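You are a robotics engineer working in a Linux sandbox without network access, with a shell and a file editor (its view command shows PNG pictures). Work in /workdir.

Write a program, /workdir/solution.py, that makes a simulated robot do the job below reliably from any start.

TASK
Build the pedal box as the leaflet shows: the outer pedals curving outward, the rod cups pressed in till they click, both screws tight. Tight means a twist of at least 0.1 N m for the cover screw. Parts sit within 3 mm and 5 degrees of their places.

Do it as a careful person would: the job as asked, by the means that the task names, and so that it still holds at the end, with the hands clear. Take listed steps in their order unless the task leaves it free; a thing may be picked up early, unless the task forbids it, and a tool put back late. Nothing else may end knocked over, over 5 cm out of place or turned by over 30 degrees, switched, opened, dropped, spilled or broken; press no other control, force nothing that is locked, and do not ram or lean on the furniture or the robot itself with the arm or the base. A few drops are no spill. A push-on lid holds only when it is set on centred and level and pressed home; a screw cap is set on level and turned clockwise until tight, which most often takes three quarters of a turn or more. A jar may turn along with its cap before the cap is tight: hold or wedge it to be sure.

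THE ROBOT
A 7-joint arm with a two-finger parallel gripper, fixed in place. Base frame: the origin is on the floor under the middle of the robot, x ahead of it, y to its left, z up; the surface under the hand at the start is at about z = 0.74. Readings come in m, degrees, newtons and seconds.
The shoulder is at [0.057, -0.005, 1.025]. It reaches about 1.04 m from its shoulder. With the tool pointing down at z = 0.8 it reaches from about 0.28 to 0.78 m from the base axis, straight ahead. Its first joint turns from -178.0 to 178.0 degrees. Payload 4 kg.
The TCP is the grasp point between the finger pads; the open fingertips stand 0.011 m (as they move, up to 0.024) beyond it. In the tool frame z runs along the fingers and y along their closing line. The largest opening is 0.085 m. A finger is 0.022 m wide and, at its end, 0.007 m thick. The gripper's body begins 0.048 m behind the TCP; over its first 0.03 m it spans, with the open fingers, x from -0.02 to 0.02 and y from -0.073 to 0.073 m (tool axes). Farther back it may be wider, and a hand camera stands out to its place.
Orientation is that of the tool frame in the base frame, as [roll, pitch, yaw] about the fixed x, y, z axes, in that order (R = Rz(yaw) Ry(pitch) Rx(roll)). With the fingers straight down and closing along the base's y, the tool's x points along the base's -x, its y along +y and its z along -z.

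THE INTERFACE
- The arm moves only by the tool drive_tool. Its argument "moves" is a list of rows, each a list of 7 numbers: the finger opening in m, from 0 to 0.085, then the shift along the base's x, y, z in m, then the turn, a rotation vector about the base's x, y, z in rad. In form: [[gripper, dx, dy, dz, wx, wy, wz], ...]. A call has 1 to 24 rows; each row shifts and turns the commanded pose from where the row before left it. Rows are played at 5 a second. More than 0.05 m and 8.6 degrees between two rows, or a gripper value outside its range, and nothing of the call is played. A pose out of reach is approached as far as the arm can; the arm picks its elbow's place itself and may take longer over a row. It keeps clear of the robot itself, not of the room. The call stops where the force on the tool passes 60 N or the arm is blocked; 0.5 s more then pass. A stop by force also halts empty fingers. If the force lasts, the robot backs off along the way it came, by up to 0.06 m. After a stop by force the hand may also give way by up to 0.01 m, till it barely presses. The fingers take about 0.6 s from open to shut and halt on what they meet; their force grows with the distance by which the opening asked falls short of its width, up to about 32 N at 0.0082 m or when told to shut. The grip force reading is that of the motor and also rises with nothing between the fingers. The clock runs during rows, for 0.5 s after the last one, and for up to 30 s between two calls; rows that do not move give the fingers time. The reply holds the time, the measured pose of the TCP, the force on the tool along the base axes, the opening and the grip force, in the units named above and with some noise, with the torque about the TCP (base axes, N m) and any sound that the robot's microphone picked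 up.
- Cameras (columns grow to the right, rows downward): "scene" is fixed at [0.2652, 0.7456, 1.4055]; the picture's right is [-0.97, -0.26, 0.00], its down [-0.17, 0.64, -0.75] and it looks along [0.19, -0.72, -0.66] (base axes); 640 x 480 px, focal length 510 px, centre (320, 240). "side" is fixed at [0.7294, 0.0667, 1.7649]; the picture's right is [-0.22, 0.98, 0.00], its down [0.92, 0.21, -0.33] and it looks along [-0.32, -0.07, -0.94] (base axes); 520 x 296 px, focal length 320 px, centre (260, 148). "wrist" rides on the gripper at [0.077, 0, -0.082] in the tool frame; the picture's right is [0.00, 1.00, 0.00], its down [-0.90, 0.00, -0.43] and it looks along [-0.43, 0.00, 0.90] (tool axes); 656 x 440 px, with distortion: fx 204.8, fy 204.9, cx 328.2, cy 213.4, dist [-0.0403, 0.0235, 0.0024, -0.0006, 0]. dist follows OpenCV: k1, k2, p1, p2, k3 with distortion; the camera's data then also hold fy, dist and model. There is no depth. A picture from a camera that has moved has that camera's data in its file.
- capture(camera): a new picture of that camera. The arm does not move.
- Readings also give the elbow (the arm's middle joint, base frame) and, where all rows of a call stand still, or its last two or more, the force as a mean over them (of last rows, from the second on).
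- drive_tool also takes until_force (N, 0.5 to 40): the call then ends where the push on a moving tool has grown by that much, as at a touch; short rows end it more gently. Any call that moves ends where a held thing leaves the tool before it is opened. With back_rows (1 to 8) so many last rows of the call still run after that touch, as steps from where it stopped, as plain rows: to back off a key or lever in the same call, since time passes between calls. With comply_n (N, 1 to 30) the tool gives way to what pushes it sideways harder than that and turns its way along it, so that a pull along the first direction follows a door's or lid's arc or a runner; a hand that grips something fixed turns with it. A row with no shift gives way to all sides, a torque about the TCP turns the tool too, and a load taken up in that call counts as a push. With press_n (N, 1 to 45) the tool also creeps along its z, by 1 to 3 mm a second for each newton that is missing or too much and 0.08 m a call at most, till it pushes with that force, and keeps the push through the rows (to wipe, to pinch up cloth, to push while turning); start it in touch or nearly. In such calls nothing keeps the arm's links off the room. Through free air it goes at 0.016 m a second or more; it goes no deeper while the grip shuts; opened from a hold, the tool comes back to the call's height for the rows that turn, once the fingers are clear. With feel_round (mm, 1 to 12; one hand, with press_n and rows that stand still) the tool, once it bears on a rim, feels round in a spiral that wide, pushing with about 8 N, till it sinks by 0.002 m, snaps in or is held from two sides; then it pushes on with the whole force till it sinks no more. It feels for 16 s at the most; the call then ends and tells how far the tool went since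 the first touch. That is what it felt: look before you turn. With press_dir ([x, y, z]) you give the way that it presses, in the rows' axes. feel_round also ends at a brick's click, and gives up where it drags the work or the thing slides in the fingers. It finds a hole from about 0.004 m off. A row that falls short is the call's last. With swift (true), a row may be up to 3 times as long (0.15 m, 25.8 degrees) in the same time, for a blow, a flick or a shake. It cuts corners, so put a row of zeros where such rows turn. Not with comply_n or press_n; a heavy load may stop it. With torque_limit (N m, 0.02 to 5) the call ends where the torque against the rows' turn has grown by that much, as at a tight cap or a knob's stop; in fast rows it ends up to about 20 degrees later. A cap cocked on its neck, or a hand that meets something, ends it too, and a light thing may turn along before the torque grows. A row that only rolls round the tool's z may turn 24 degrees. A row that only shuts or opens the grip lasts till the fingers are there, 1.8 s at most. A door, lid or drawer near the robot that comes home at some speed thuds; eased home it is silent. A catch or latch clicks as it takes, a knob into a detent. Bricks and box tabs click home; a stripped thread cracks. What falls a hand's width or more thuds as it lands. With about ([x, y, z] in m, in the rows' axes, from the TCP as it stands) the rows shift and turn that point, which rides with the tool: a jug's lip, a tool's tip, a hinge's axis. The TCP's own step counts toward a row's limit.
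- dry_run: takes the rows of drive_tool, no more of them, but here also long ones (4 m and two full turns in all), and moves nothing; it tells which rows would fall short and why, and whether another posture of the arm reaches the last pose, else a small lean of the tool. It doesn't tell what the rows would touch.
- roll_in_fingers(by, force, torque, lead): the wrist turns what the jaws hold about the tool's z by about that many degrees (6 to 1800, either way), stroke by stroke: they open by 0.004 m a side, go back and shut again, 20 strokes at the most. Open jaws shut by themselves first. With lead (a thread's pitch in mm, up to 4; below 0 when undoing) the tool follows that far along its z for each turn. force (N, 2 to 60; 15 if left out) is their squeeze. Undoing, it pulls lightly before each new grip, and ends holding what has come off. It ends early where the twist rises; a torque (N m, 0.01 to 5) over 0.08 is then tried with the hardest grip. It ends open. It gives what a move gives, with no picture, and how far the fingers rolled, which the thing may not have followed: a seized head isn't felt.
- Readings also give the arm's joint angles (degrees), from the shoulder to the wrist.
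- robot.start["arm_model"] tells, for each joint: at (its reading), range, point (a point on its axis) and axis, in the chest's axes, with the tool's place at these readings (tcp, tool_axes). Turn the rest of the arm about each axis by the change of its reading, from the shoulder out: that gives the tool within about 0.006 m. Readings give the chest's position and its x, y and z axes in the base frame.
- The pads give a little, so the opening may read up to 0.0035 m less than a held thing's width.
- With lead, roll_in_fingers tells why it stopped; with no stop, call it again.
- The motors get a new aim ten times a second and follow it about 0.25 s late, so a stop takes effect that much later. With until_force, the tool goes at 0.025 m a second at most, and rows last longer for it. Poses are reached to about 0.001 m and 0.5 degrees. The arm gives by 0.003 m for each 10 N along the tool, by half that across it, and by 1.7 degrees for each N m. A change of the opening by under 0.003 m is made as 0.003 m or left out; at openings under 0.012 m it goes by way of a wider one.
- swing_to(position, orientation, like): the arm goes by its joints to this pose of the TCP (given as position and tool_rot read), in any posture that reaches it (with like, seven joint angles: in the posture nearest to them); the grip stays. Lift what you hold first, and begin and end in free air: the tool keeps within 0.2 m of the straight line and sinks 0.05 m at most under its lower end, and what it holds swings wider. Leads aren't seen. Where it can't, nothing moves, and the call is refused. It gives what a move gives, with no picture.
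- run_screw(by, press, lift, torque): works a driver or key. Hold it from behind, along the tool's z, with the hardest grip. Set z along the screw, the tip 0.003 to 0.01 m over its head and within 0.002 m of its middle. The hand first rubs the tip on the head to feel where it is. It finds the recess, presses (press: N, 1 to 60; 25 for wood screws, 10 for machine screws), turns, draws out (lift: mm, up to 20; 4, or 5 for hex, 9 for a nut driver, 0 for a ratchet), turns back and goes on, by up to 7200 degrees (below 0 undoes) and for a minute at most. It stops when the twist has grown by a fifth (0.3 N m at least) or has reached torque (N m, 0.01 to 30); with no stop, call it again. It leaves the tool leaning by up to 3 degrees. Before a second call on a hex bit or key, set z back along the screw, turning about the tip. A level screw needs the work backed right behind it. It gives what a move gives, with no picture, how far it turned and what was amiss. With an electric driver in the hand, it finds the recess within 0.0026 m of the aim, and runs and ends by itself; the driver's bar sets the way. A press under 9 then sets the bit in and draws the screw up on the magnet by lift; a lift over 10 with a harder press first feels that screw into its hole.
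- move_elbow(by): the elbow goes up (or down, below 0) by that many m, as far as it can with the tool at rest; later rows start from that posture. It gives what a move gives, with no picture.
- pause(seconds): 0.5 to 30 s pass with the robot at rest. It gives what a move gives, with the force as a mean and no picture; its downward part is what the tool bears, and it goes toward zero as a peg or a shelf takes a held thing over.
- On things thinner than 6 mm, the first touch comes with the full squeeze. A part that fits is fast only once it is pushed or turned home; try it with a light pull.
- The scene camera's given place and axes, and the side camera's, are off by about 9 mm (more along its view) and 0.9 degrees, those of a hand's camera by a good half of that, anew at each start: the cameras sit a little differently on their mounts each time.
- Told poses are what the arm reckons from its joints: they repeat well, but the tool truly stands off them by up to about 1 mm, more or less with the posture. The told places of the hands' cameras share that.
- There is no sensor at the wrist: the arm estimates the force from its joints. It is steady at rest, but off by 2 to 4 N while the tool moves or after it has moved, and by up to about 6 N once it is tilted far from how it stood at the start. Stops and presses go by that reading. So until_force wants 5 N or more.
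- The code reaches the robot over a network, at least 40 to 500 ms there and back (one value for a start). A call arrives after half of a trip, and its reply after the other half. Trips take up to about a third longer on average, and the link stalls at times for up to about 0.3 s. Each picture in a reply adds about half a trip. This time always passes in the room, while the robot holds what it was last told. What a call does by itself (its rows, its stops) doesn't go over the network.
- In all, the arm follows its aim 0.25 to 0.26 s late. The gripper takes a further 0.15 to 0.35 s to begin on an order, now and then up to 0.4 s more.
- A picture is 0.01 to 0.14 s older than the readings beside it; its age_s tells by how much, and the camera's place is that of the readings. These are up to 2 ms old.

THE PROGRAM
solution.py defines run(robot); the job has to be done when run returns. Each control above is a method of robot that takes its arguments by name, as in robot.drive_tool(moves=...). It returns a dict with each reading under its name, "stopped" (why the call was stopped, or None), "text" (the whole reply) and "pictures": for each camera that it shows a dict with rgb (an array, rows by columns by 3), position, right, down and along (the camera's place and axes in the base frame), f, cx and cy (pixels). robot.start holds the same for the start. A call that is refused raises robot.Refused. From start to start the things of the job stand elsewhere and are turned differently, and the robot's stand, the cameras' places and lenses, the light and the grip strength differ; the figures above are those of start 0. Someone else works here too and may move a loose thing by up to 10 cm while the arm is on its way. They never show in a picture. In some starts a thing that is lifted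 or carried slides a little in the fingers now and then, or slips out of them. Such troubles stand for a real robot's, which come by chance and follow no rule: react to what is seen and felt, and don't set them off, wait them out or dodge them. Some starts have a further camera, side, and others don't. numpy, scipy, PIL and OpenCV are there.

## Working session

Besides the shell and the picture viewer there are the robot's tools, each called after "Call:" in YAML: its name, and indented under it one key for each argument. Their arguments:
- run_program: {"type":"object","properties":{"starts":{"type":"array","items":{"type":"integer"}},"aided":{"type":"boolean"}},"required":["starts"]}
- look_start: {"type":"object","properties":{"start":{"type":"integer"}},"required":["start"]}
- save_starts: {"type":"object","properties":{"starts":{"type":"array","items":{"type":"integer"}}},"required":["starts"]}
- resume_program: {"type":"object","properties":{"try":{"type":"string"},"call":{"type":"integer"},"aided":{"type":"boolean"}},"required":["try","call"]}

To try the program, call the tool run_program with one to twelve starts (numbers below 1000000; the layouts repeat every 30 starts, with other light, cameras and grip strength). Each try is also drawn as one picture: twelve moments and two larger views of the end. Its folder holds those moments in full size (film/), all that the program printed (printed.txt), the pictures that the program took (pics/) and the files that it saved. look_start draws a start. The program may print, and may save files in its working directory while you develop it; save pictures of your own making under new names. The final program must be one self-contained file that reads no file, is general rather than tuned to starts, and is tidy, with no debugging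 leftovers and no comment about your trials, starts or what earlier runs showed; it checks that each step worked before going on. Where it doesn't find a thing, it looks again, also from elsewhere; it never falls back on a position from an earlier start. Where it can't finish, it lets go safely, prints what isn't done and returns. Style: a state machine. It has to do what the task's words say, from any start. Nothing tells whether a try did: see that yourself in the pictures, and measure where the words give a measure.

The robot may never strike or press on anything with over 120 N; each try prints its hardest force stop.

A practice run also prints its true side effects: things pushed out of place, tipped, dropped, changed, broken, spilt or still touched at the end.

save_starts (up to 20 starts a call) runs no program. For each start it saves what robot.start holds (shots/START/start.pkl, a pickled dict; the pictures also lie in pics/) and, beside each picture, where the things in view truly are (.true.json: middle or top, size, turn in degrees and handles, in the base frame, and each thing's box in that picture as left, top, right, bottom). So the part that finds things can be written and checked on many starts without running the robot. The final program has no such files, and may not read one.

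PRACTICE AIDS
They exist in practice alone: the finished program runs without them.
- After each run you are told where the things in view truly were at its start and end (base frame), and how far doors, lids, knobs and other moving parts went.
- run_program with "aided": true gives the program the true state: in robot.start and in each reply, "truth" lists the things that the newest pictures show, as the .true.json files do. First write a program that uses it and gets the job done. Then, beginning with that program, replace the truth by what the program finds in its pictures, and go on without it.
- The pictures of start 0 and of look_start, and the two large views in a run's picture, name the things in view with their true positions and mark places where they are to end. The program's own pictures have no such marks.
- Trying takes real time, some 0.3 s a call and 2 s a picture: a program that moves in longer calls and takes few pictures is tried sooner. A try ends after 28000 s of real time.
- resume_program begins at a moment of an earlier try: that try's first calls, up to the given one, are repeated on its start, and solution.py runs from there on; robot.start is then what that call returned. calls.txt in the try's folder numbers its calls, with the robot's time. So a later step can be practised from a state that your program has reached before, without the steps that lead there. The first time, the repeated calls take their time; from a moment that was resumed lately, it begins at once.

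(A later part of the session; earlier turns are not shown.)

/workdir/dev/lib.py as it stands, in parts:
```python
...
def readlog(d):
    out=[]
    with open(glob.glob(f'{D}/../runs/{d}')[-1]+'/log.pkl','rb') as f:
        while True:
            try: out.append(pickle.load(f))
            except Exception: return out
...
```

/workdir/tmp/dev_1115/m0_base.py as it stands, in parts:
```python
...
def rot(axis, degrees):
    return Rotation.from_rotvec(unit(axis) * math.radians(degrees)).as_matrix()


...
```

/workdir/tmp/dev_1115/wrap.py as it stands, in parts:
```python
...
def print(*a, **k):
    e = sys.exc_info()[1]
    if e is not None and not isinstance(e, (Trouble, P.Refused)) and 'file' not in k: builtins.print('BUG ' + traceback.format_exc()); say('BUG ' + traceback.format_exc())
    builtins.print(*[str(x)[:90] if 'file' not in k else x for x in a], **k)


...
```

View /workdir/tmp/m.png

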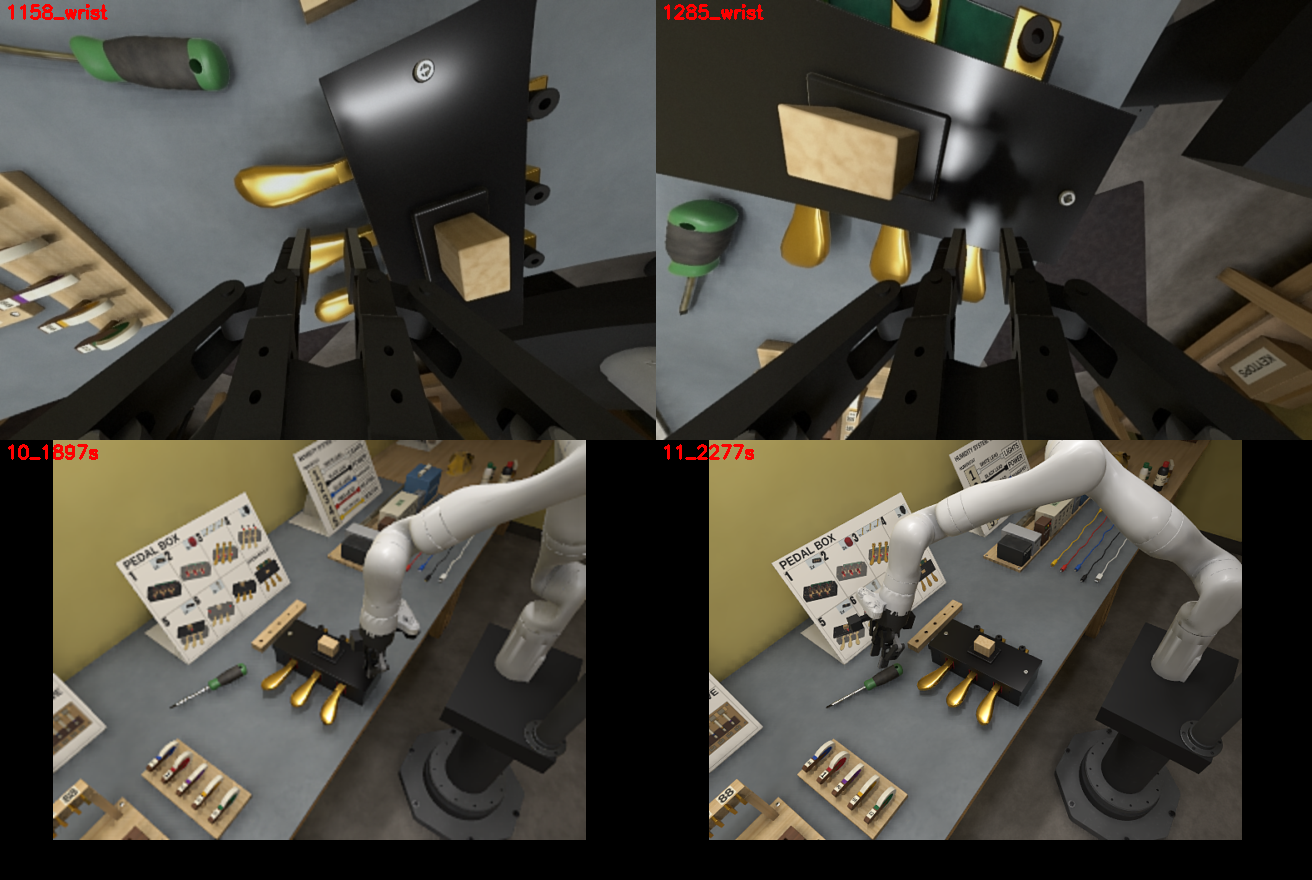

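Call:
run_program:
  starts: [210,211,212,213,214,215,216,217,218,219]

```text
start 210: the program ran to its end; ended at 2195 s after 1266 calls; force stops 0; side effects: none; picture: runs/045_start210/film.png
truly, at the start (base frame, m): pedal box middle [0.407, -0.022, 0.772], turned 10.0 degrees; felt buffer middle [0.68, 0.134, 0.749], turned 57.0 degrees; soft pedal middle [0.409, 0.36, 0.748], turned -96.0 degrees; felt buffer middle [0.451, -0.312, 0.749], turned 162.0 degrees; sostenuto pedal middle [0.444, 0.162, 0.747], turned -104.0 degrees; felt buffer middle [0.759, -0.179, 0.749], turned -19.0 degrees; sustain pedal middle [0.419, 0.261, 0.748], turned -90.0 degrees; pedal box cover middle [0.431, -0.194, 0.768], turned -3.0 degrees; rod cup middle [0.654, -0.164, 0.749], turned 139.0 degrees; rod cup middle [0.466, 0.126, 0.749], turned 89.0 degrees; rod cup middle [0.604, -0.224, 0.749], turned 102.0 degrees; cover screw middle [0.684, -0.268, 0.744], turned 22.0 degrees; cover screw middle [0.605, -0.098, 0.744], turned -63.0 degrees; parts block middle [0.608, 0.03, 0.751], turned -90.0 degrees; leaflet middle [0.812, 0.073, 0.873], turned -91.0 degrees; cross screwdriver middle [0.618, 0.26, 0.755], turned 85.0 degrees
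truly, at the end (base frame, m): pedal box middle [0.406, -0.022, 0.772], turned 10.0 degrees; felt buffer middle [0.345, -0.079, 0.759], turned 172.0 degrees; soft pedal middle [0.341, -0.085, 0.775], turned 10.0 degrees; felt buffer middle [0.414, -0.067, 0.759], turned -127.0 degrees; sostenuto pedal middle [0.416, -0.072, 0.775], turned 10.0 degrees; felt buffer middle [0.483, -0.055, 0.759], turned 51.0 degrees; sustain pedal middle [0.489, -0.06, 0.775], turned 10.0 degrees; pedal box cover middle [0.41, -0.042, 0.824], turned 10.0 degrees; rod cup middle [0.465, 0.045, 0.786], turned -107.0 degrees; rod cup middle [0.328, 0.021, 0.786], turned 88.0 degrees; rod cup middle [0.397, 0.033, 0.786], turned -69.0 degrees; cross screwdriver middle [0.617, 0.259, 0.755], turned 84.0 degrees; parts block middle [0.608, 0.03, 0.751], turned -90.0 degrees; leaflet middle [0.812, 0.073, 0.873], turned -91.0 degrees; hammer head middle [0.558, 0.489, 0.778], turned -180.0 degrees; hammer head middle [0.514, 0.489, 0.778], turned 180.0 degrees
fit_felt: the fingers did not close on the felt
fit_pedal: the arm was stopped on its way (the held thing left the tool; the commanded pose is now the measured one)
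fit_pedal: the middle pedal has slipped out of the fingers
The pedal box is built.

start 211: the program ran to its end; ended at 2521 s after 1284 calls; force stops 0; side effects: none; picture: runs/045_start211/film.png
truly, at the start (base frame, m): pedal box middle [0.465, 0.126, 0.772], turned -88.0 degrees; felt buffer middle [0.599, 0.103, 0.749], turned 32.0 degrees; soft pedal middle [0.541, 0.426, 0.748], turned -90.0 degrees; felt buffer middle [0.726, -0.176, 0.749], turned -176.0 degrees; sostenuto pedal middle [0.541, 0.302, 0.747], turned -90.0 degrees; felt buffer middle [0.583, 0.223, 0.749], turned -160.0 degrees; sustain pedal middle [0.519, 0.361, 0.748], turned -90.0 degrees; pedal box cover middle [0.55, -0.079, 0.768], turned 1.0 degrees; rod cup middle [0.662, 0.029, 0.749], turned -53.0 degrees; rod cup middle [0.572, 0.488, 0.749], turned -149.0 degrees; rod cup middle [0.514, 0.31, 0.763], turned 159.0 degrees; cover screw middle [0.576, 0.171, 0.744], turned -170.0 degrees; cover screw middle [0.657, 0.078, 0.744], turned -41.0 degrees; parts block middle [0.708, 0.13, 0.751], turned -90.0 degrees; cross screwdriver middle [0.712, 0.355, 0.755], turned 90.0 degrees
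truly, at the end (base frame, m): pedal box middle [0.465, 0.126, 0.772], turned -88.0 degrees; felt buffer middle [0.421, 0.124, 0.759], turned 77.0 degrees; soft pedal middle [0.412, 0.2, 0.775], turned -89.0 degrees; felt buffer middle [0.423, 0.054, 0.759], turned -101.0 degrees; sostenuto pedal middle [0.414, 0.124, 0.775], turned -88.0 degrees; felt buffer middle [0.418, 0.194, 0.759], turned 166.0 degrees; sustain pedal middle [0.416, 0.049, 0.775], turned -89.0 degrees; pedal box cover middle [0.445, 0.126, 0.824], turned 92.0 degrees; rod cup middle [0.523, 0.056, 0.786], turned -66.0 degrees; rod cup middle [0.521, 0.127, 0.786], turned 54.0 degrees; rod cup middle [0.519, 0.197, 0.786], turned -34.0 degrees; cover screw middle [0.449, 0.009, 0.803], turned -61.0 degrees; cross screwdriver middle [0.712, 0.353, 0.755], turned 88.0 degrees; parts block middle [0.708, 0.13, 0.751], turned -90.0 degrees; leaflet middle [0.889, 0.068, 0.873], turned -79.0 degrees; hammer head middle [0.658, 0.589, 0.778], turned -180.0 degrees
fit_felt: the felt has slipped out of the fingers
fit_screw: the arm was stopped on its way (the held thing left the tool; the commanded pose is now the measured one)
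fit_screw: the hand was stopped short of its aim (stopped in row 2: the held thing left the tool; the commanded pose is now the measured one)
The pedal box is built.

start 212: the program ran to its end; ended at 1877 s after 1020 calls; force stops 0; side effects: none; picture: runs/045_start212/film.png
truly, at the start (base frame, m): pedal box middle [0.583, 0.066, 0.772], turned -91.0 degrees; felt buffer middle [0.461, -0.007, 0.749], turned 38.0 degrees; soft pedal middle [0.546, 0.427, 0.748], turned -93.0 degrees; felt buffer middle [0.656, -0.253, 0.749], turned -144.0 degrees; sostenuto pedal middle [0.541, 0.252, 0.747], turned -90.0 degrees; felt buffer middle [0.547, -0.268, 0.749], turned -76.0 degrees; sustain pedal middle [0.519, 0.311, 0.748], turned -90.0 degrees; pedal box cover middle [0.508, -0.15, 0.768], turned -2.0 degrees; rod cup middle [0.57, 0.286, 0.749], turned 105.0 degrees; rod cup middle [0.704, -0.124, 0.749], turned -101.0 degrees; rod cup middle [0.684, 0.244, 0.752], turned -3.0 degrees; cover screw middle [0.715, -0.07, 0.744], turned 167.0 degrees; cover screw middle [0.761, 0.164, 0.744], turned 169.0 degrees; parts block middle [0.708, 0.08, 0.751], turned -90.0 degrees
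truly, at the end (base frame, m): pedal box middle [0.583, 0.066, 0.772], turned -91.0 degrees; felt buffer middle [0.536, -0.003, 0.759], turned 21.0 degrees; soft pedal middle [0.533, 0.142, 0.775], turned -91.0 degrees; felt buffer middle [0.539, 0.137, 0.759], turned 127.0 degrees; sostenuto pedal middle [0.532, 0.067, 0.775], turned -91.0 degrees; felt buffer middle [0.537, 0.067, 0.759], turned 14.0 degrees; sustain pedal middle [0.53, -0.007, 0.775], turned -91.0 degrees; pedal box cover middle [0.563, 0.067, 0.824], turned 89.0 degrees; rod cup middle [0.637, -0.005, 0.786], turned -160.0 degrees; rod cup middle [0.638, 0.065, 0.787], turned -171.0 degrees; rod cup middle [0.64, 0.135, 0.786], turned 93.0 degrees; cover screw middle [0.565, 0.183, 0.803], turned -107.0 degrees; cover screw middle [0.561, -0.049, 0.803], turned 60.0 degrees; cross screwdriver middle [0.74, 0.324, 0.755], turned 84.0 degrees; parts block middle [0.708, 0.08, 0.751], turned -90.0 degrees; leaflet middle [0.908, 0.118, 0.873], turned -90.0 degrees
fit_cover: the cover is not where it was seen
The pedal box is built.

start 213: the program ran to its end; ended at 1830 s after 997 calls; force stops 0; side effects: none; picture: runs/045_start213/film.png
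truly, at the start (base frame, m): pedal box middle [0.549, 0.07, 0.772], turned -91.0 degrees; felt buffer middle [0.646, -0.155, 0.749], turned 15.0 degrees; soft pedal middle [0.476, 0.407, 0.748], turned -80.0 degrees; felt buffer middle [0.705, -0.038, 0.749], turned -180.0 degrees; sostenuto pedal middle [0.45, 0.252, 0.747], turned -90.0 degrees; felt buffer middle [0.391, -0.119, 0.749], turned 10.0 degrees; sustain pedal middle [0.466, 0.339, 0.748], turned -80.0 degrees; pedal box cover middle [0.451, -0.235, 0.768], turned 170.0 degrees; rod cup middle [0.408, 0.143, 0.749], turned -61.0 degrees; rod cup middle [0.584, 0.39, 0.749], turned -76.0 degrees; rod cup middle [0.689, -0.229, 0.749], turned -131.0 degrees; cover screw middle [0.617, 0.237, 0.744], turned -48.0 degrees; cover screw middle [0.672, -0.09, 0.744], turned -89.0 degrees; parts block middle [0.658, 0.08, 0.751], turned -90.0 degrees
truly, at the end (base frame, m): pedal box middle [0.549, 0.07, 0.772], turned -91.0 degrees; felt buffer middle [0.505, 0.071, 0.759], turned 104.0 degrees; soft pedal middle [0.499, 0.146, 0.775], turned -91.0 degrees; felt buffer middle [0.505, 0.14, 0.759], turned 180.0 degrees; sostenuto pedal middle [0.498, 0.071, 0.775], turned -91.0 degrees; felt buffer middle [0.504, 0.001, 0.759], turned 144.0 degrees; sustain pedal middle [0.497, -0.004, 0.775], turned -91.0 degrees; pedal box cover middle [0.529, 0.071, 0.824], turned -91.0 degrees; rod cup middle [0.604, 0.0, 0.786], turned -88.0 degrees; rod cup middle [0.606, 0.139, 0.786], turned 19.0 degrees; rod cup middle [0.605, 0.069, 0.786], turned -66.0 degrees; cover screw middle [0.531, 0.186, 0.803], turned -154.0 degrees; cross screwdriver middle [0.677, 0.311, 0.755], turned 95.0 degrees; parts block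 middle [0.658, 0.08, 0.751], turned -90.0 degrees; leaflet middle [0.873, 0.159, 0.873], turned -88.0 degrees; hammer head middle [0.608, 0.539, 0.778], turned -180.0 degrees
The pedal box is built.

start 214: the program ran to its end; ended at 1816 s after 1000 calls; force stops 0; side effects: none; picture: runs/045_start214/film.png
truly, at the start (base frame, m): pedal box middle [0.542, 0.16, 0.772], turned -89.0 degrees; felt buffer middle [0.409, 0.213, 0.749], turned -93.0 degrees; soft pedal middle [0.476, 0.511, 0.748], turned -75.0 degrees; felt buffer middle [0.687, 0.01, 0.749], turned -166.0 degrees; sostenuto pedal middle [0.472, 0.346, 0.747], turned -88.0 degrees; felt buffer middle [0.657, -0.052, 0.749], turned 97.0 degrees; sustain pedal middle [0.469, 0.411, 0.748], turned -90.0 degrees; pedal box cover middle [0.483, -0.07, 0.768], turned 12.0 degrees; rod cup middle [0.61, 0.383, 0.752], turned -88.0 degrees; rod cup middle [0.675, -0.031, 0.749], turned -34.0 degrees; rod cup middle [0.669, -0.126, 0.749], turned -56.0 degrees; cover screw middle [0.396, 0.113, 0.744], turned 127.0 degrees; cover screw middle [0.722, 0.104, 0.744], turned -2.0 degrees; hammer head middle [0.432, 0.639, 0.778], turned -180.0 degrees; hammer head middle [0.476, 0.639, 0.778], turned -180.0 degrees
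truly, at the end (base frame, m): pedal box middle [0.542, 0.16, 0.772], turned -89.0 degrees; felt buffer middle [0.498, 0.089, 0.759], turned 17.0 degrees; soft pedal middle [0.49, 0.234, 0.775], turned -89.0 degrees; felt buffer middle [0.498, 0.159, 0.759], turned 166.0 degrees; sostenuto pedal middle [0.491, 0.158, 0.775], turned -88.0 degrees; felt buffer middle [0.495, 0.229, 0.759], turned -126.0 degrees; sustain pedal middle [0.493, 0.084, 0.775], turned -89.0 degrees; pedal box cover middle [0.522, 0.159, 0.824], turned 91.0 degrees; rod cup middle [0.598, 0.161, 0.786], turned -159.0 degrees; rod cup middle [0.597, 0.23, 0.786], turned -54.0 degrees; rod cup middle [0.6, 0.091, 0.786], turned -46.0 degrees; cover screw middle [0.52, 0.275, 0.803], turned 58.0 degrees; cover screw middle [0.525, 0.043, 0.803], turned 180.0 degrees; cross screwdriver middle [0.681, 0.441, 0.755], turned 74.0 degrees; parts block middle [0.658, 0.18, 0.751], turned -90.0 degrees; hammer head middle [0.608, 0.639, 0.778], turned -180.0 degrees
fit_felt: the felt has slipped out of the fingers
The pedal box is built.

start 215: the program ran to its end; ended at 1916 s after 981 calls; force stops 0; side effects: none; picture: runs/045_start215/film.png
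truly, at the start (base frame, m): pedal box middle [0.593, 0.108, 0.772], turned -94.0 degrees; felt buffer middle [0.727, -0.039, 0.749], turned 78.0 degrees; soft pedal middle [0.549, 0.456, 0.748], turned -78.0 degrees; felt buffer middle [0.754, 0.099, 0.749], turned -1.0 degrees; sostenuto pedal middle [0.511, 0.287, 0.747], turned -88.0 degrees; felt buffer middle [0.722, -0.193, 0.749], turned 153.0 degrees; sustain pedal middle [0.519, 0.361, 0.748], turned -90.0 degrees; pedal box cover middle [0.512, -0.13, 0.768], turned -7.0 degrees; rod cup middle [0.775, -0.06, 0.749], turned -77.0 degrees; rod cup middle [0.474, 0.193, 0.749], turned -72.0 degrees; rod cup middle [0.776, -0.025, 0.749], turned 171.0 degrees; cover screw middle [0.691, -0.098, 0.744], turned 156.0 degrees; cover screw middle [0.754, 0.045, 0.744], turned -127.0 degrees; black plug middle [0.442, -0.311, 0.747], turned 0.0 degrees; red plug middle [0.52, -0.323, 0.747], turned 0.0 degrees; white plug middle [0.402, -0.341, 0.747], turned 0.0 degrees
truly, at the end (base frame, m): pedal box middle [0.593, 0.108, 0.772], turned -94.0 degrees; felt buffer middle [0.553, 0.181, 0.759], turned -150.0 degrees; soft pedal middle [0.547, 0.187, 0.775], turned -94.0 degrees; felt buffer middle [0.548, 0.111, 0.759], turned -36.0 degrees; sostenuto pedal middle [0.542, 0.112, 0.775], turned -94.0 degrees; felt buffer middle [0.543, 0.042, 0.759], turned 73.0 degrees; sustain pedal middle [0.537, 0.037, 0.775], turned -94.0 degrees; pedal box cover middle [0.573, 0.11, 0.824], turned 86.0 degrees; rod cup middle [0.654, 0.175, 0.786], turned -74.0 degrees; rod cup middle [0.649, 0.105, 0.786], turned -72.0 degrees; rod cup middle [0.644, 0.034, 0.786], turned -55.0 degrees; cross screwdriver middle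 [0.719, 0.387, 0.755], turned 89.0 degrees; parts block middle [0.708, 0.13, 0.751], turned -90.0 degrees; hammer head middle [0.658, 0.589, 0.778], turned -180.0 degrees; hammer head middle [0.614, 0.589, 0.778], turned 180.0 degrees; hammer head middle [0.57, 0.589, 0.778], turned -180.0 degrees
The pedal box is built.

start 216: the program ran to its end; ended at 2108 s after 1233 calls; force stops 0; side effects: none; picture: runs/045_start216/film.png
truly, at the start (base frame, m): pedal box middle [0.595, 0.144, 0.772], turned -94.0 degrees; felt buffer middle [0.405, 0.204, 0.749], turned -177.0 degrees; soft pedal middle [0.507, 0.494, 0.748], turned -85.0 degrees; felt buffer middle [0.716, -0.095, 0.749], turned -98.0 degrees; sostenuto pedal middle [0.542, 0.337, 0.747], turned -95.0 degrees; felt buffer middle [0.444, 0.148, 0.749], turned -169.0 degrees; sustain pedal middle [0.519, 0.411, 0.748], turned -90.0 degrees; pedal box cover middle [0.547, -0.087, 0.768], turned -179.0 degrees; rod cup middle [0.627, 0.506, 0.763], turned 36.0 degrees; rod cup middle [0.472, 0.244, 0.749], turned 51.0 degrees; rod cup middle [0.777, 0.027, 0.749], turned 69.0 degrees; cover screw middle [0.78, 0.213, 0.744], turned 73.0 degrees; cover screw middle [0.749, -0.048, 0.744], turned 69.0 degrees; parts block middle [0.708, 0.18, 0.751], turned -90.0 degrees
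truly, at the end (base frame, m): pedal box middle [0.595, 0.144, 0.772], turned -94.0 degrees; felt buffer middle [0.545, 0.077, 0.759], turned -109.0 degrees; soft pedal middle [0.549, 0.223, 0.775], turned -95.0 degrees; felt buffer middle [0.554, 0.217, 0.759], turned -71.0 degrees; sostenuto pedal middle [0.544, 0.147, 0.775], turned -93.0 degrees; sustain pedal middle [0.539, 0.073, 0.775], turned -95.0 degrees; pedal box cover middle [0.575, 0.145, 0.824], turned 86.0 degrees; rod cup middle [0.646, 0.069, 0.786], turned -3.0 degrees; rod cup middle [0.655, 0.209, 0.786], turned -53.0 degrees; rod cup middle [0.65, 0.141, 0.786], turned -175.0 degrees; cross screwdriver middle [0.755, 0.417, 0.748], turned 108.0 degrees; parts block middle [0.708, 0.18, 0.751], turned -90.0 degrees; hammer head middle [0.658, 0.638, 0.778], turned -180.0 degrees; hammer head middle [0.614, 0.638, 0.778], turned 180.0 degrees; leaflet middle [0.924, 0.086, 0.873], turned -93.0 degrees; hammer head middle [0.57, 0.638, 0.778], turned 180.0 degrees
fit_cover: the cover does not go into its seat
tighten: the arm was stopped on its way (the held thing left the tool; the commanded pose is now the measured one)
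The pedal box is built.

start 217: the program ran to its end; ended at 1698 s after 926 calls; force stops 0; side effects: none; picture: runs/045_start217/film.png
truly, at the start (base frame, m): pedal box middle [0.535, 0.18, 0.772], turned -90.0 degrees; felt buffer middle [0.425, 0.126, 0.749], turned 105.0 degrees; soft pedal middle [0.5, 0.488, 0.748], turned -92.0 degrees; felt buffer middle [0.71, 0.026, 0.749], turned 90.0 degrees; sostenuto pedal middle [0.491, 0.352, 0.747], turned -90.0 degrees; felt buffer middle [0.47, -0.172, 0.749], turned 128.0 degrees; sustain pedal middle [0.469, 0.411, 0.748], turned -90.0 degrees; pedal box cover middle [0.513, -0.043, 0.768], turned 5.0 degrees; rod cup middle [0.438, 0.395, 0.749], turned 50.0 degrees; rod cup middle [0.727, 0.338, 0.749], turned 75.0 degrees; rod cup middle [0.465, 0.383, 0.749], turned -170.0 degrees; cover screw middle [0.68, -0.043, 0.744], turned -171.0 degrees; cover screw middle [0.416, 0.293, 0.744], turned 157.0 degrees; parts block middle [0.658, 0.18, 0.751], turned -90.0 degrees; cross screwdriver middle [0.671, 0.436, 0.755], turned 93.0 degrees; leaflet middle [0.864, 0.215, 0.873], turned -90.0 degrees
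truly, at the end (base frame, m): pedal box middle [0.535, 0.18, 0.772], turned -90.0 degrees; felt buffer middle [0.49, 0.11, 0.759], turned 105.0 degrees; soft pedal middle [0.484, 0.255, 0.775], turned -90.0 degrees; felt buffer middle [0.49, 0.181, 0.759], turned 150.0 degrees; sostenuto pedal middle [0.484, 0.18, 0.775], turned -91.0 degrees; felt buffer middle [0.49, 0.25, 0.759], turned -81.0 degrees; sustain pedal middle [0.484, 0.105, 0.775], turned -91.0 degrees; pedal box cover middle [0.515, 0.18, 0.824], turned 90.0 degrees; rod cup middle [0.591, 0.179, 0.786], turned -107.0 degrees; rod cup middle [0.591, 0.109, 0.786], turned -69.0 degrees; rod cup middle [0.591, 0.25, 0.786], turned -172.0 degrees; cover screw middle [0.515, 0.064, 0.803], turned 41.0 degrees; cover screw middle [0.515, 0.296, 0.803], turned -62.0 degrees; cross screwdriver middle [0.67, 0.435, 0.755], turned 93.0 degrees; parts block middle [0.658, 0.18, 0.751], turned -90.0 degrees; leaflet middle [0.864, 0.215, 0.873], turned -90.0 degrees
The pedal box is built.

start 218: the program ran to its end; ended at 2085 s after 1235 calls; force stops 0; side effects: none; picture: runs/045_start218/film.png
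truly, at the start (base frame, m): pedal box middle [0.535, 0.03, 0.772], turned -90.0 degrees; felt buffer middle [0.381, 0.069, 0.749], turned 64.0 degrees; soft pedal middle [0.457, 0.339, 0.748], turned -91.0 degrees; felt buffer middle [0.709, 0.013, 0.749], turned 162.0 degrees; sostenuto pedal middle [0.491, 0.202, 0.747], turned -90.0 degrees; felt buffer middle [0.715, -0.131, 0.749], turned -92.0 degrees; sustain pedal middle [0.469, 0.261, 0.748], turned -90.0 degrees; pedal box cover middle [0.49, -0.239, 0.768], turned 35.0 degrees; rod cup middle [0.723, -0.007, 0.749], turned 97.0 degrees; rod cup middle [0.413, 0.195, 0.763], turned 146.0 degrees; rod cup middle [0.456, 0.333, 0.763], turned 131.0 degrees; cover screw middle [0.781, -0.214, 0.744], turned -21.0 degrees; cover screw middle [0.671, -0.153, 0.744], turned 10.0 degrees; hammer head middle [0.432, 0.488, 0.778], turned -180.0 degrees; hammer head middle [0.476, 0.488, 0.778], turned -180.0 degrees; hammer head middle [0.52, 0.488, 0.778], turned 180.0 degrees
truly, at the end (base frame, m): pedal box middle [0.535, 0.03, 0.772], turned -90.0 degrees; felt buffer middle [0.49, -0.04, 0.759], turned 64.0 degrees; soft pedal middle [0.484, 0.106, 0.775], turned -91.0 degrees; felt buffer middle [0.49, 0.1, 0.759], turned 73.0 degrees; sostenuto pedal middle [0.484, 0.03, 0.775], turned -91.0 degrees; felt buffer middle [0.49, 0.03, 0.759], turned -3.0 degrees; sustain pedal middle [0.484, -0.045, 0.775], turned -89.0 degrees; pedal box cover middle [0.515, 0.03, 0.824], turned 90.0 degrees; rod cup middle [0.591, 0.029, 0.786], turned -51.0 degrees; rod cup middle [0.591, 0.1, 0.786], turned -51.0 degrees; rod cup middle [0.591, -0.039, 0.786], turned 146.0 degrees; cover screw middle [0.515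, 0.146, 0.803], turned -131.0 degrees; cross screwdriver middle [0.691, 0.285, 0.755], turned 99.0 degrees; parts block middle [0.658, 0.03, 0.751], turned -90.0 degrees; leaflet middle [0.862, 0.071, 0.873], turned -87.0 degrees; hammer head middle [0.608, 0.488, 0.778], turned -180.0 degrees
fit_screw: the arm was stopped on its way (the held thing left the tool; the commanded pose is now the measured one)
fit_screw: the arm was stopped on its way (the held thing left the tool; the commanded pose is now the measured one)
The pedal box is built.

start 219: the program ran to its end; ended at 2285 s after 1267 calls; force stops 0; side effects: none; picture: runs/045_start219/film.png
truly, at the start (base frame, m): pedal box middle [0.523, 0.081, 0.772], turned 24.0 degrees; felt buffer middle [0.768, 0.19, 0.749], turned 110.0 degrees; soft pedal middle [0.495, 0.449, 0.748], turned -79.0 degrees; felt buffer middle [0.757, -0.181, 0.749], turned -38.0 degrees; sostenuto pedal middle [0.527, 0.296, 0.747], turned -92.0 degrees; felt buffer middle [0.462, -0.231, 0.749], turned -90.0 degrees; sustain pedal middle [0.519, 0.361, 0.748], turned -90.0 degrees; pedal box cover middle [0.537, -0.109, 0.768], turned 2.0 degrees; rod cup middle [0.642, 0.238, 0.749], turned 150.0 degrees; rod cup middle [0.641, 0.358, 0.763], turned -108.0 degrees; rod cup middle [0.527, 0.269, 0.749], turned -12.0 degrees; cover screw middle [0.737, -0.07, 0.744], turned 18.0 degrees; parts block middle [0.708, 0.13, 0.751], turned -90.0 degrees
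truly, at the end (base frame, m): pedal box middle [0.523, 0.081, 0.772], turned 23.0 degrees; felt buffer middle [0.541, 0.04, 0.759], turned -151.0 degrees; soft pedal middle [0.474, 0.005, 0.775], turned 23.0 degrees; felt buffer middle [0.605, 0.067, 0.759], turned -174.0 degrees; sostenuto pedal middle [0.542, 0.034, 0.775], turned 23.0 degrees; felt buffer middle [0.477, 0.012, 0.759], turned 8.0 degrees; sustain pedal middle [0.612, 0.064, 0.775], turned 22.0 degrees; pedal box cover middle [0.53, 0.063, 0.824], turned 23.0 degrees; rod cup middle [0.5, 0.132, 0.786], turned 103.0 degrees; rod cup middle [0.566, 0.16, 0.786], turned 57.0 degrees; rod cup middle [0.437, 0.105, 0.786], turned 123.0 degrees; cross screwdriver middle [0.71, 0.379, 0.755], turned 78.0 degrees; parts block middle [0.708, 0.13, 0.751], turned -90.0 degrees; leaflet middle [0.91, 0.19, 0.873], turned -94.0 degrees; hammer head middle [0.658, 0.589, 0.778], turned -180.0 degrees; hammer head middle [0.614, 0.589, 0.778], turned 180.0 degrees
fit_felt: the felt has slipped out of the fingers
The pedal box is built.
```

```bash
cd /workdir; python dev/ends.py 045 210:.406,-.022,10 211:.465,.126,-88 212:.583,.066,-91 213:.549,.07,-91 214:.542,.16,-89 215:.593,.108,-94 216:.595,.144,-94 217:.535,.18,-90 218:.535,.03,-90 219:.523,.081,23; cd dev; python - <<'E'
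from lib import *
for d in sorted(glob.glob('/workdir/runs/0[234]*')):
    s=int(d.split('start')[-1])
    if s%30!=6 or not os.path.exists(d+'/log.pkl'): continue
    L=readlog(os.path.basename(d))
    c=[(t['centre'],t['yaw'],t['tilt']) for n,k,r in L if isinstance(r,dict) for t in (r.get('truth') or []) if t['name']=='cross screwdriver']
    if c: print(os.path.basename(d),c[0],c[-1])
# box(x,y,yaw), soft, middle, sustain (x,y,yaw), cover, felts, cups
D={210:((406,-22,10),[(341,-85,10),(416,-72,10),(489,-60,10)],(410,-42),[(345,-79),(414,-67),(483,-55)],[(465,45),(328,21),(397,33)]),
211:((465,126,-88),[(412,200,-89),(414,124,-88),(416,49,-89)],(445,126),[(421,124),(423,54),(418,194)],[(523,56),(521,127),(519,197)]),
212:((583,66,-91),[(533,142,-91),(532,67,-91),(530,-7,-91)],(563,67),[(536,-3),(539,137),(537,67)],[(637,-5),(638,65),(640,135)]),
213:((549,70,-91),[(499,146,-91),(498,71,-91),(497,-4,-91)],(529,71),[(505,71),(505,140),(504,1)],[(604,0),(606,139),(605,69)]),
214:((542,160,-89),[(490,234,-89),(491,158,-88),(493,84,-89)],(522,159),[(498,89),(498,159),(495,229)],[(598,161),(597,230),(600,91)]),
215:((593,108,-94),[(547,187,-94),(542,112,-94),(537,37,-94)],(573,110),[(553,181),(548,111),(543,42)],[(654,175),(649,105),(644,34)]),
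216:((595,144,-94),[(549,223,-95),(544,147,-93),(539,73,-95)],(575,145),[(545,77),(554,217)],[(646,69),(655,209),(650,141)]),
217:((535,180,-90),[(484,255,-90),(484,180,-91),(484,105,-91)],(515,180),[(490,110),(490,181),(490,250)],[(591,179),(591,109),(591,250)]),
218:((535,30,-90),[(484,106,-91),(484,30,-91),(484,-45,-89)],(515,30),[(490,-40),(490,100),(490,30)],[(591,29),(591,100),(591,-39)]),
219:((523,81,23),[(474,5,23),(542,34,23),(612,64,22)],(530,63),[(541,40),(605,67),(477,12)],[(500,132),(566,160),(437,105)])}
for s,(b,ps,cv,fs,cs) in D.items():
    R=rot(Z,b[2])[:2,:2]; loc=lambda p:(np.array(p[:2])-b[:2])@R+(0,20)
    lanes=lambda p,y:min(np.linalg.norm(loc(p)-(x,y)) for x in (-70,0,70))
    print(s,'pedals',[round(float(np.linalg.norm(loc(p)-(x,-31.5))),1) for p,x in zip(ps,(-75.5,0,75.5))],'deg',max(abs(p[2]-b[2]) for p in ps),
      'cover',round(float(np.linalg.norm(loc(cv))),1),'felts',round(max(lanes(p,-25) for p in fs),1),'cups',round(max(lanes(p,76) for p in cs),1))
E
```

```text
ok
021_start6 ([0.749, 0.416, 0.755], 111.0, 0) ([0.749, 0.416, 0.755], 111.0, 0)
028_start6 ([0.749, 0.416, 0.755], 111.0, 0) ([0.754, 0.417, 0.755], 111.0, 0)
038_start156 ([0.749, 0.416, 0.755], 111.0, 0) ([0.597, 0.26, 0.914], 42.0, 88)
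210 pedals [0.9, 1.3, 0.5] deg 0 cover 0.6 felts 0.9 cups 0.7
211 pedals [1.2, 0.5, 0.3] deg 1 cover 0.7 felts 1.1 cups 2.0
212 pedals [0.4, 0.5, 1.6] deg 0 cover 0.7 felts 1.0 cups 1.0
213 pedals [0.4, 0.5, 1.0] deg 0 cover 0.7 felts 1.2 cups 1.0
214 pedals [1.0, 1.2, 1.2] deg 1 cover 0.7 felts 1.0 cups 1.0
215 pedals [0.1, 0.6, 1.0] deg 0 cover 0.6 felts 0.7 cups 1.1
216 pedals [0.1, 0.7, 1.0] deg 1 cover 0.4 felts 1.0 cups 1.3
217 pedals [0.7, 0.5, 0.7] deg 1 cover 0.0 felts 1.0 cups 1.0
218 pedals [0.7, 0.5, 0.7] deg 1 cover 0.0 felts 0.0 cups 1.0
219 pedals [1.0, 1.2, 1.1] deg 1 cover 0.9 felts 0.9 cups 1.2
```

View /workdir/runs/045_start216/film.png

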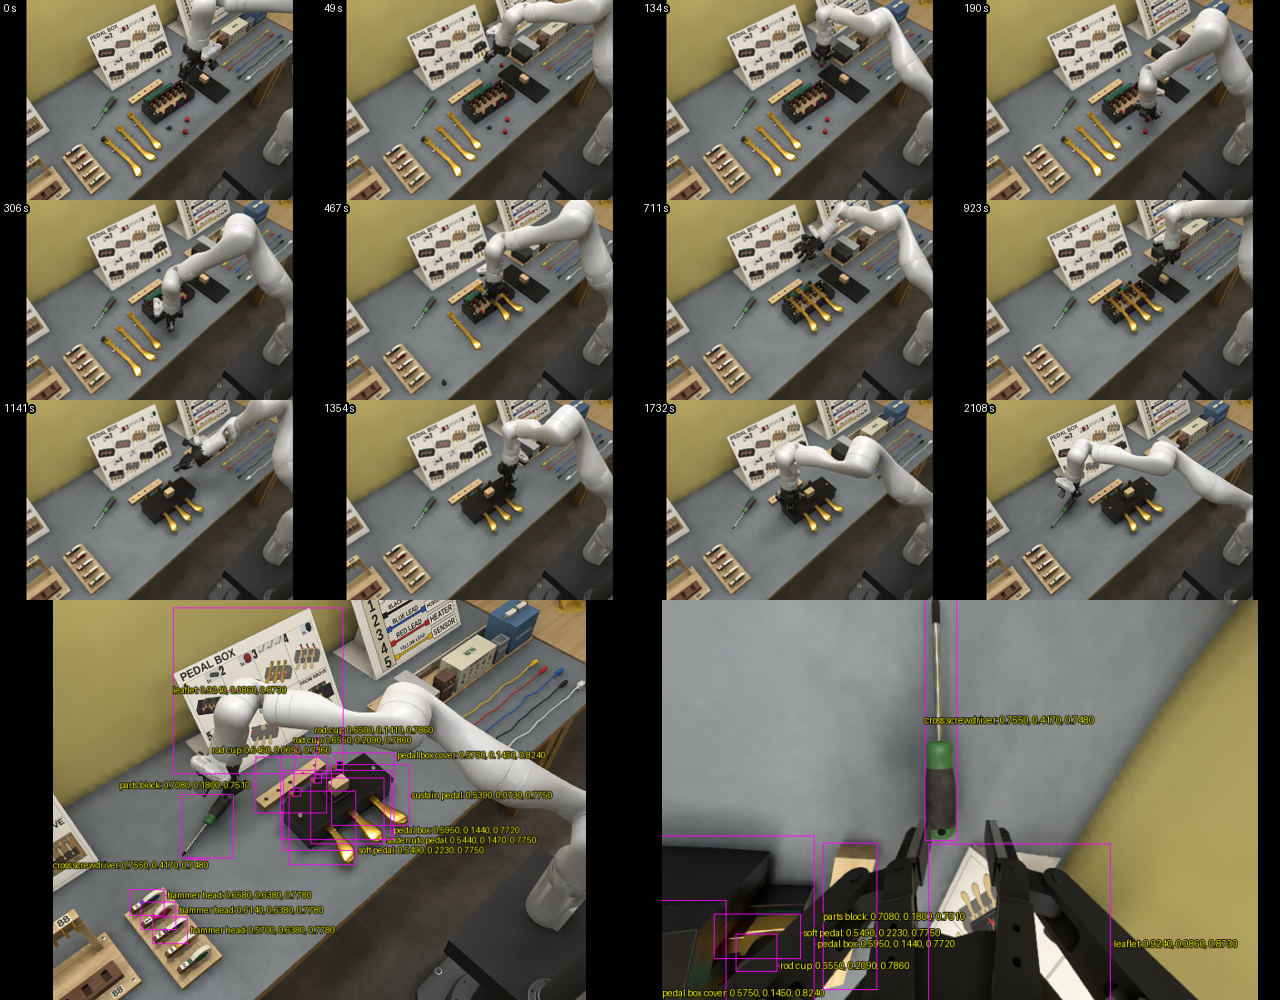

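View /workdir/tmp/ends_045.png

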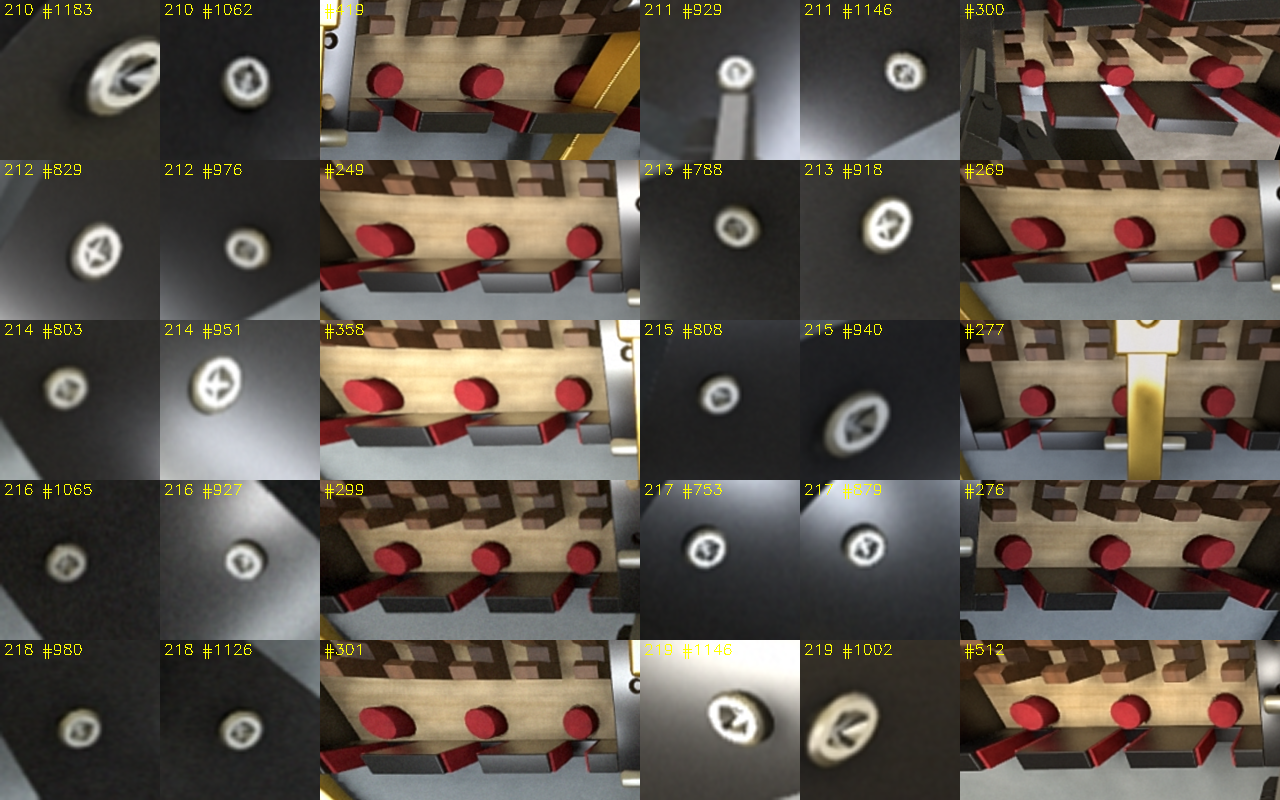

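```bash
cd /workdir && md5sum solution.py dev/final_043.py runs/045_start219/solution.py && grep -c "" solution.py && grep -n -i "debug\|truth\|pickle\|import os\|import sys" solution.py; grep -n "#" solution.py | grep -v -- "-----"; for d in runs/04[345]_*; do echo "$(basename $d) slips $(grep -c 'slipped\|left the tool' $d/printed.txt) other $(grep -v -c 'slipped\|left the tool\|is built' $d/printed.txt)"; done | awk '{s+=$3; o+=$5; if($3>0)n++; if(NR>20){s2+=$3; o2+=$5; if($3>0)n2++}} END{print "all:",s,"slips in",n,"tries, other",o,"; last ten:",s2,"in",n2,"other",o2}'
```

```text
8e78ba746420123a557627fc18ed0706  solution.py
8e78ba746420123a557627fc18ed0706  dev/final_043.py
8e78ba746420123a557627fc18ed0706  runs/045_start219/solution.py
2176
287:# Colours as multiples of the table's colour.
869:# The pitches at which small things come to rest, and the range of heights of their middles.
1570:# Heights over a seat (m): where a part is sure to be clear of it, where it counts as in, and where it is let go.
all: 17 slips in 12 tries, other 17 ; last ten: 10 in 6 other 3
```

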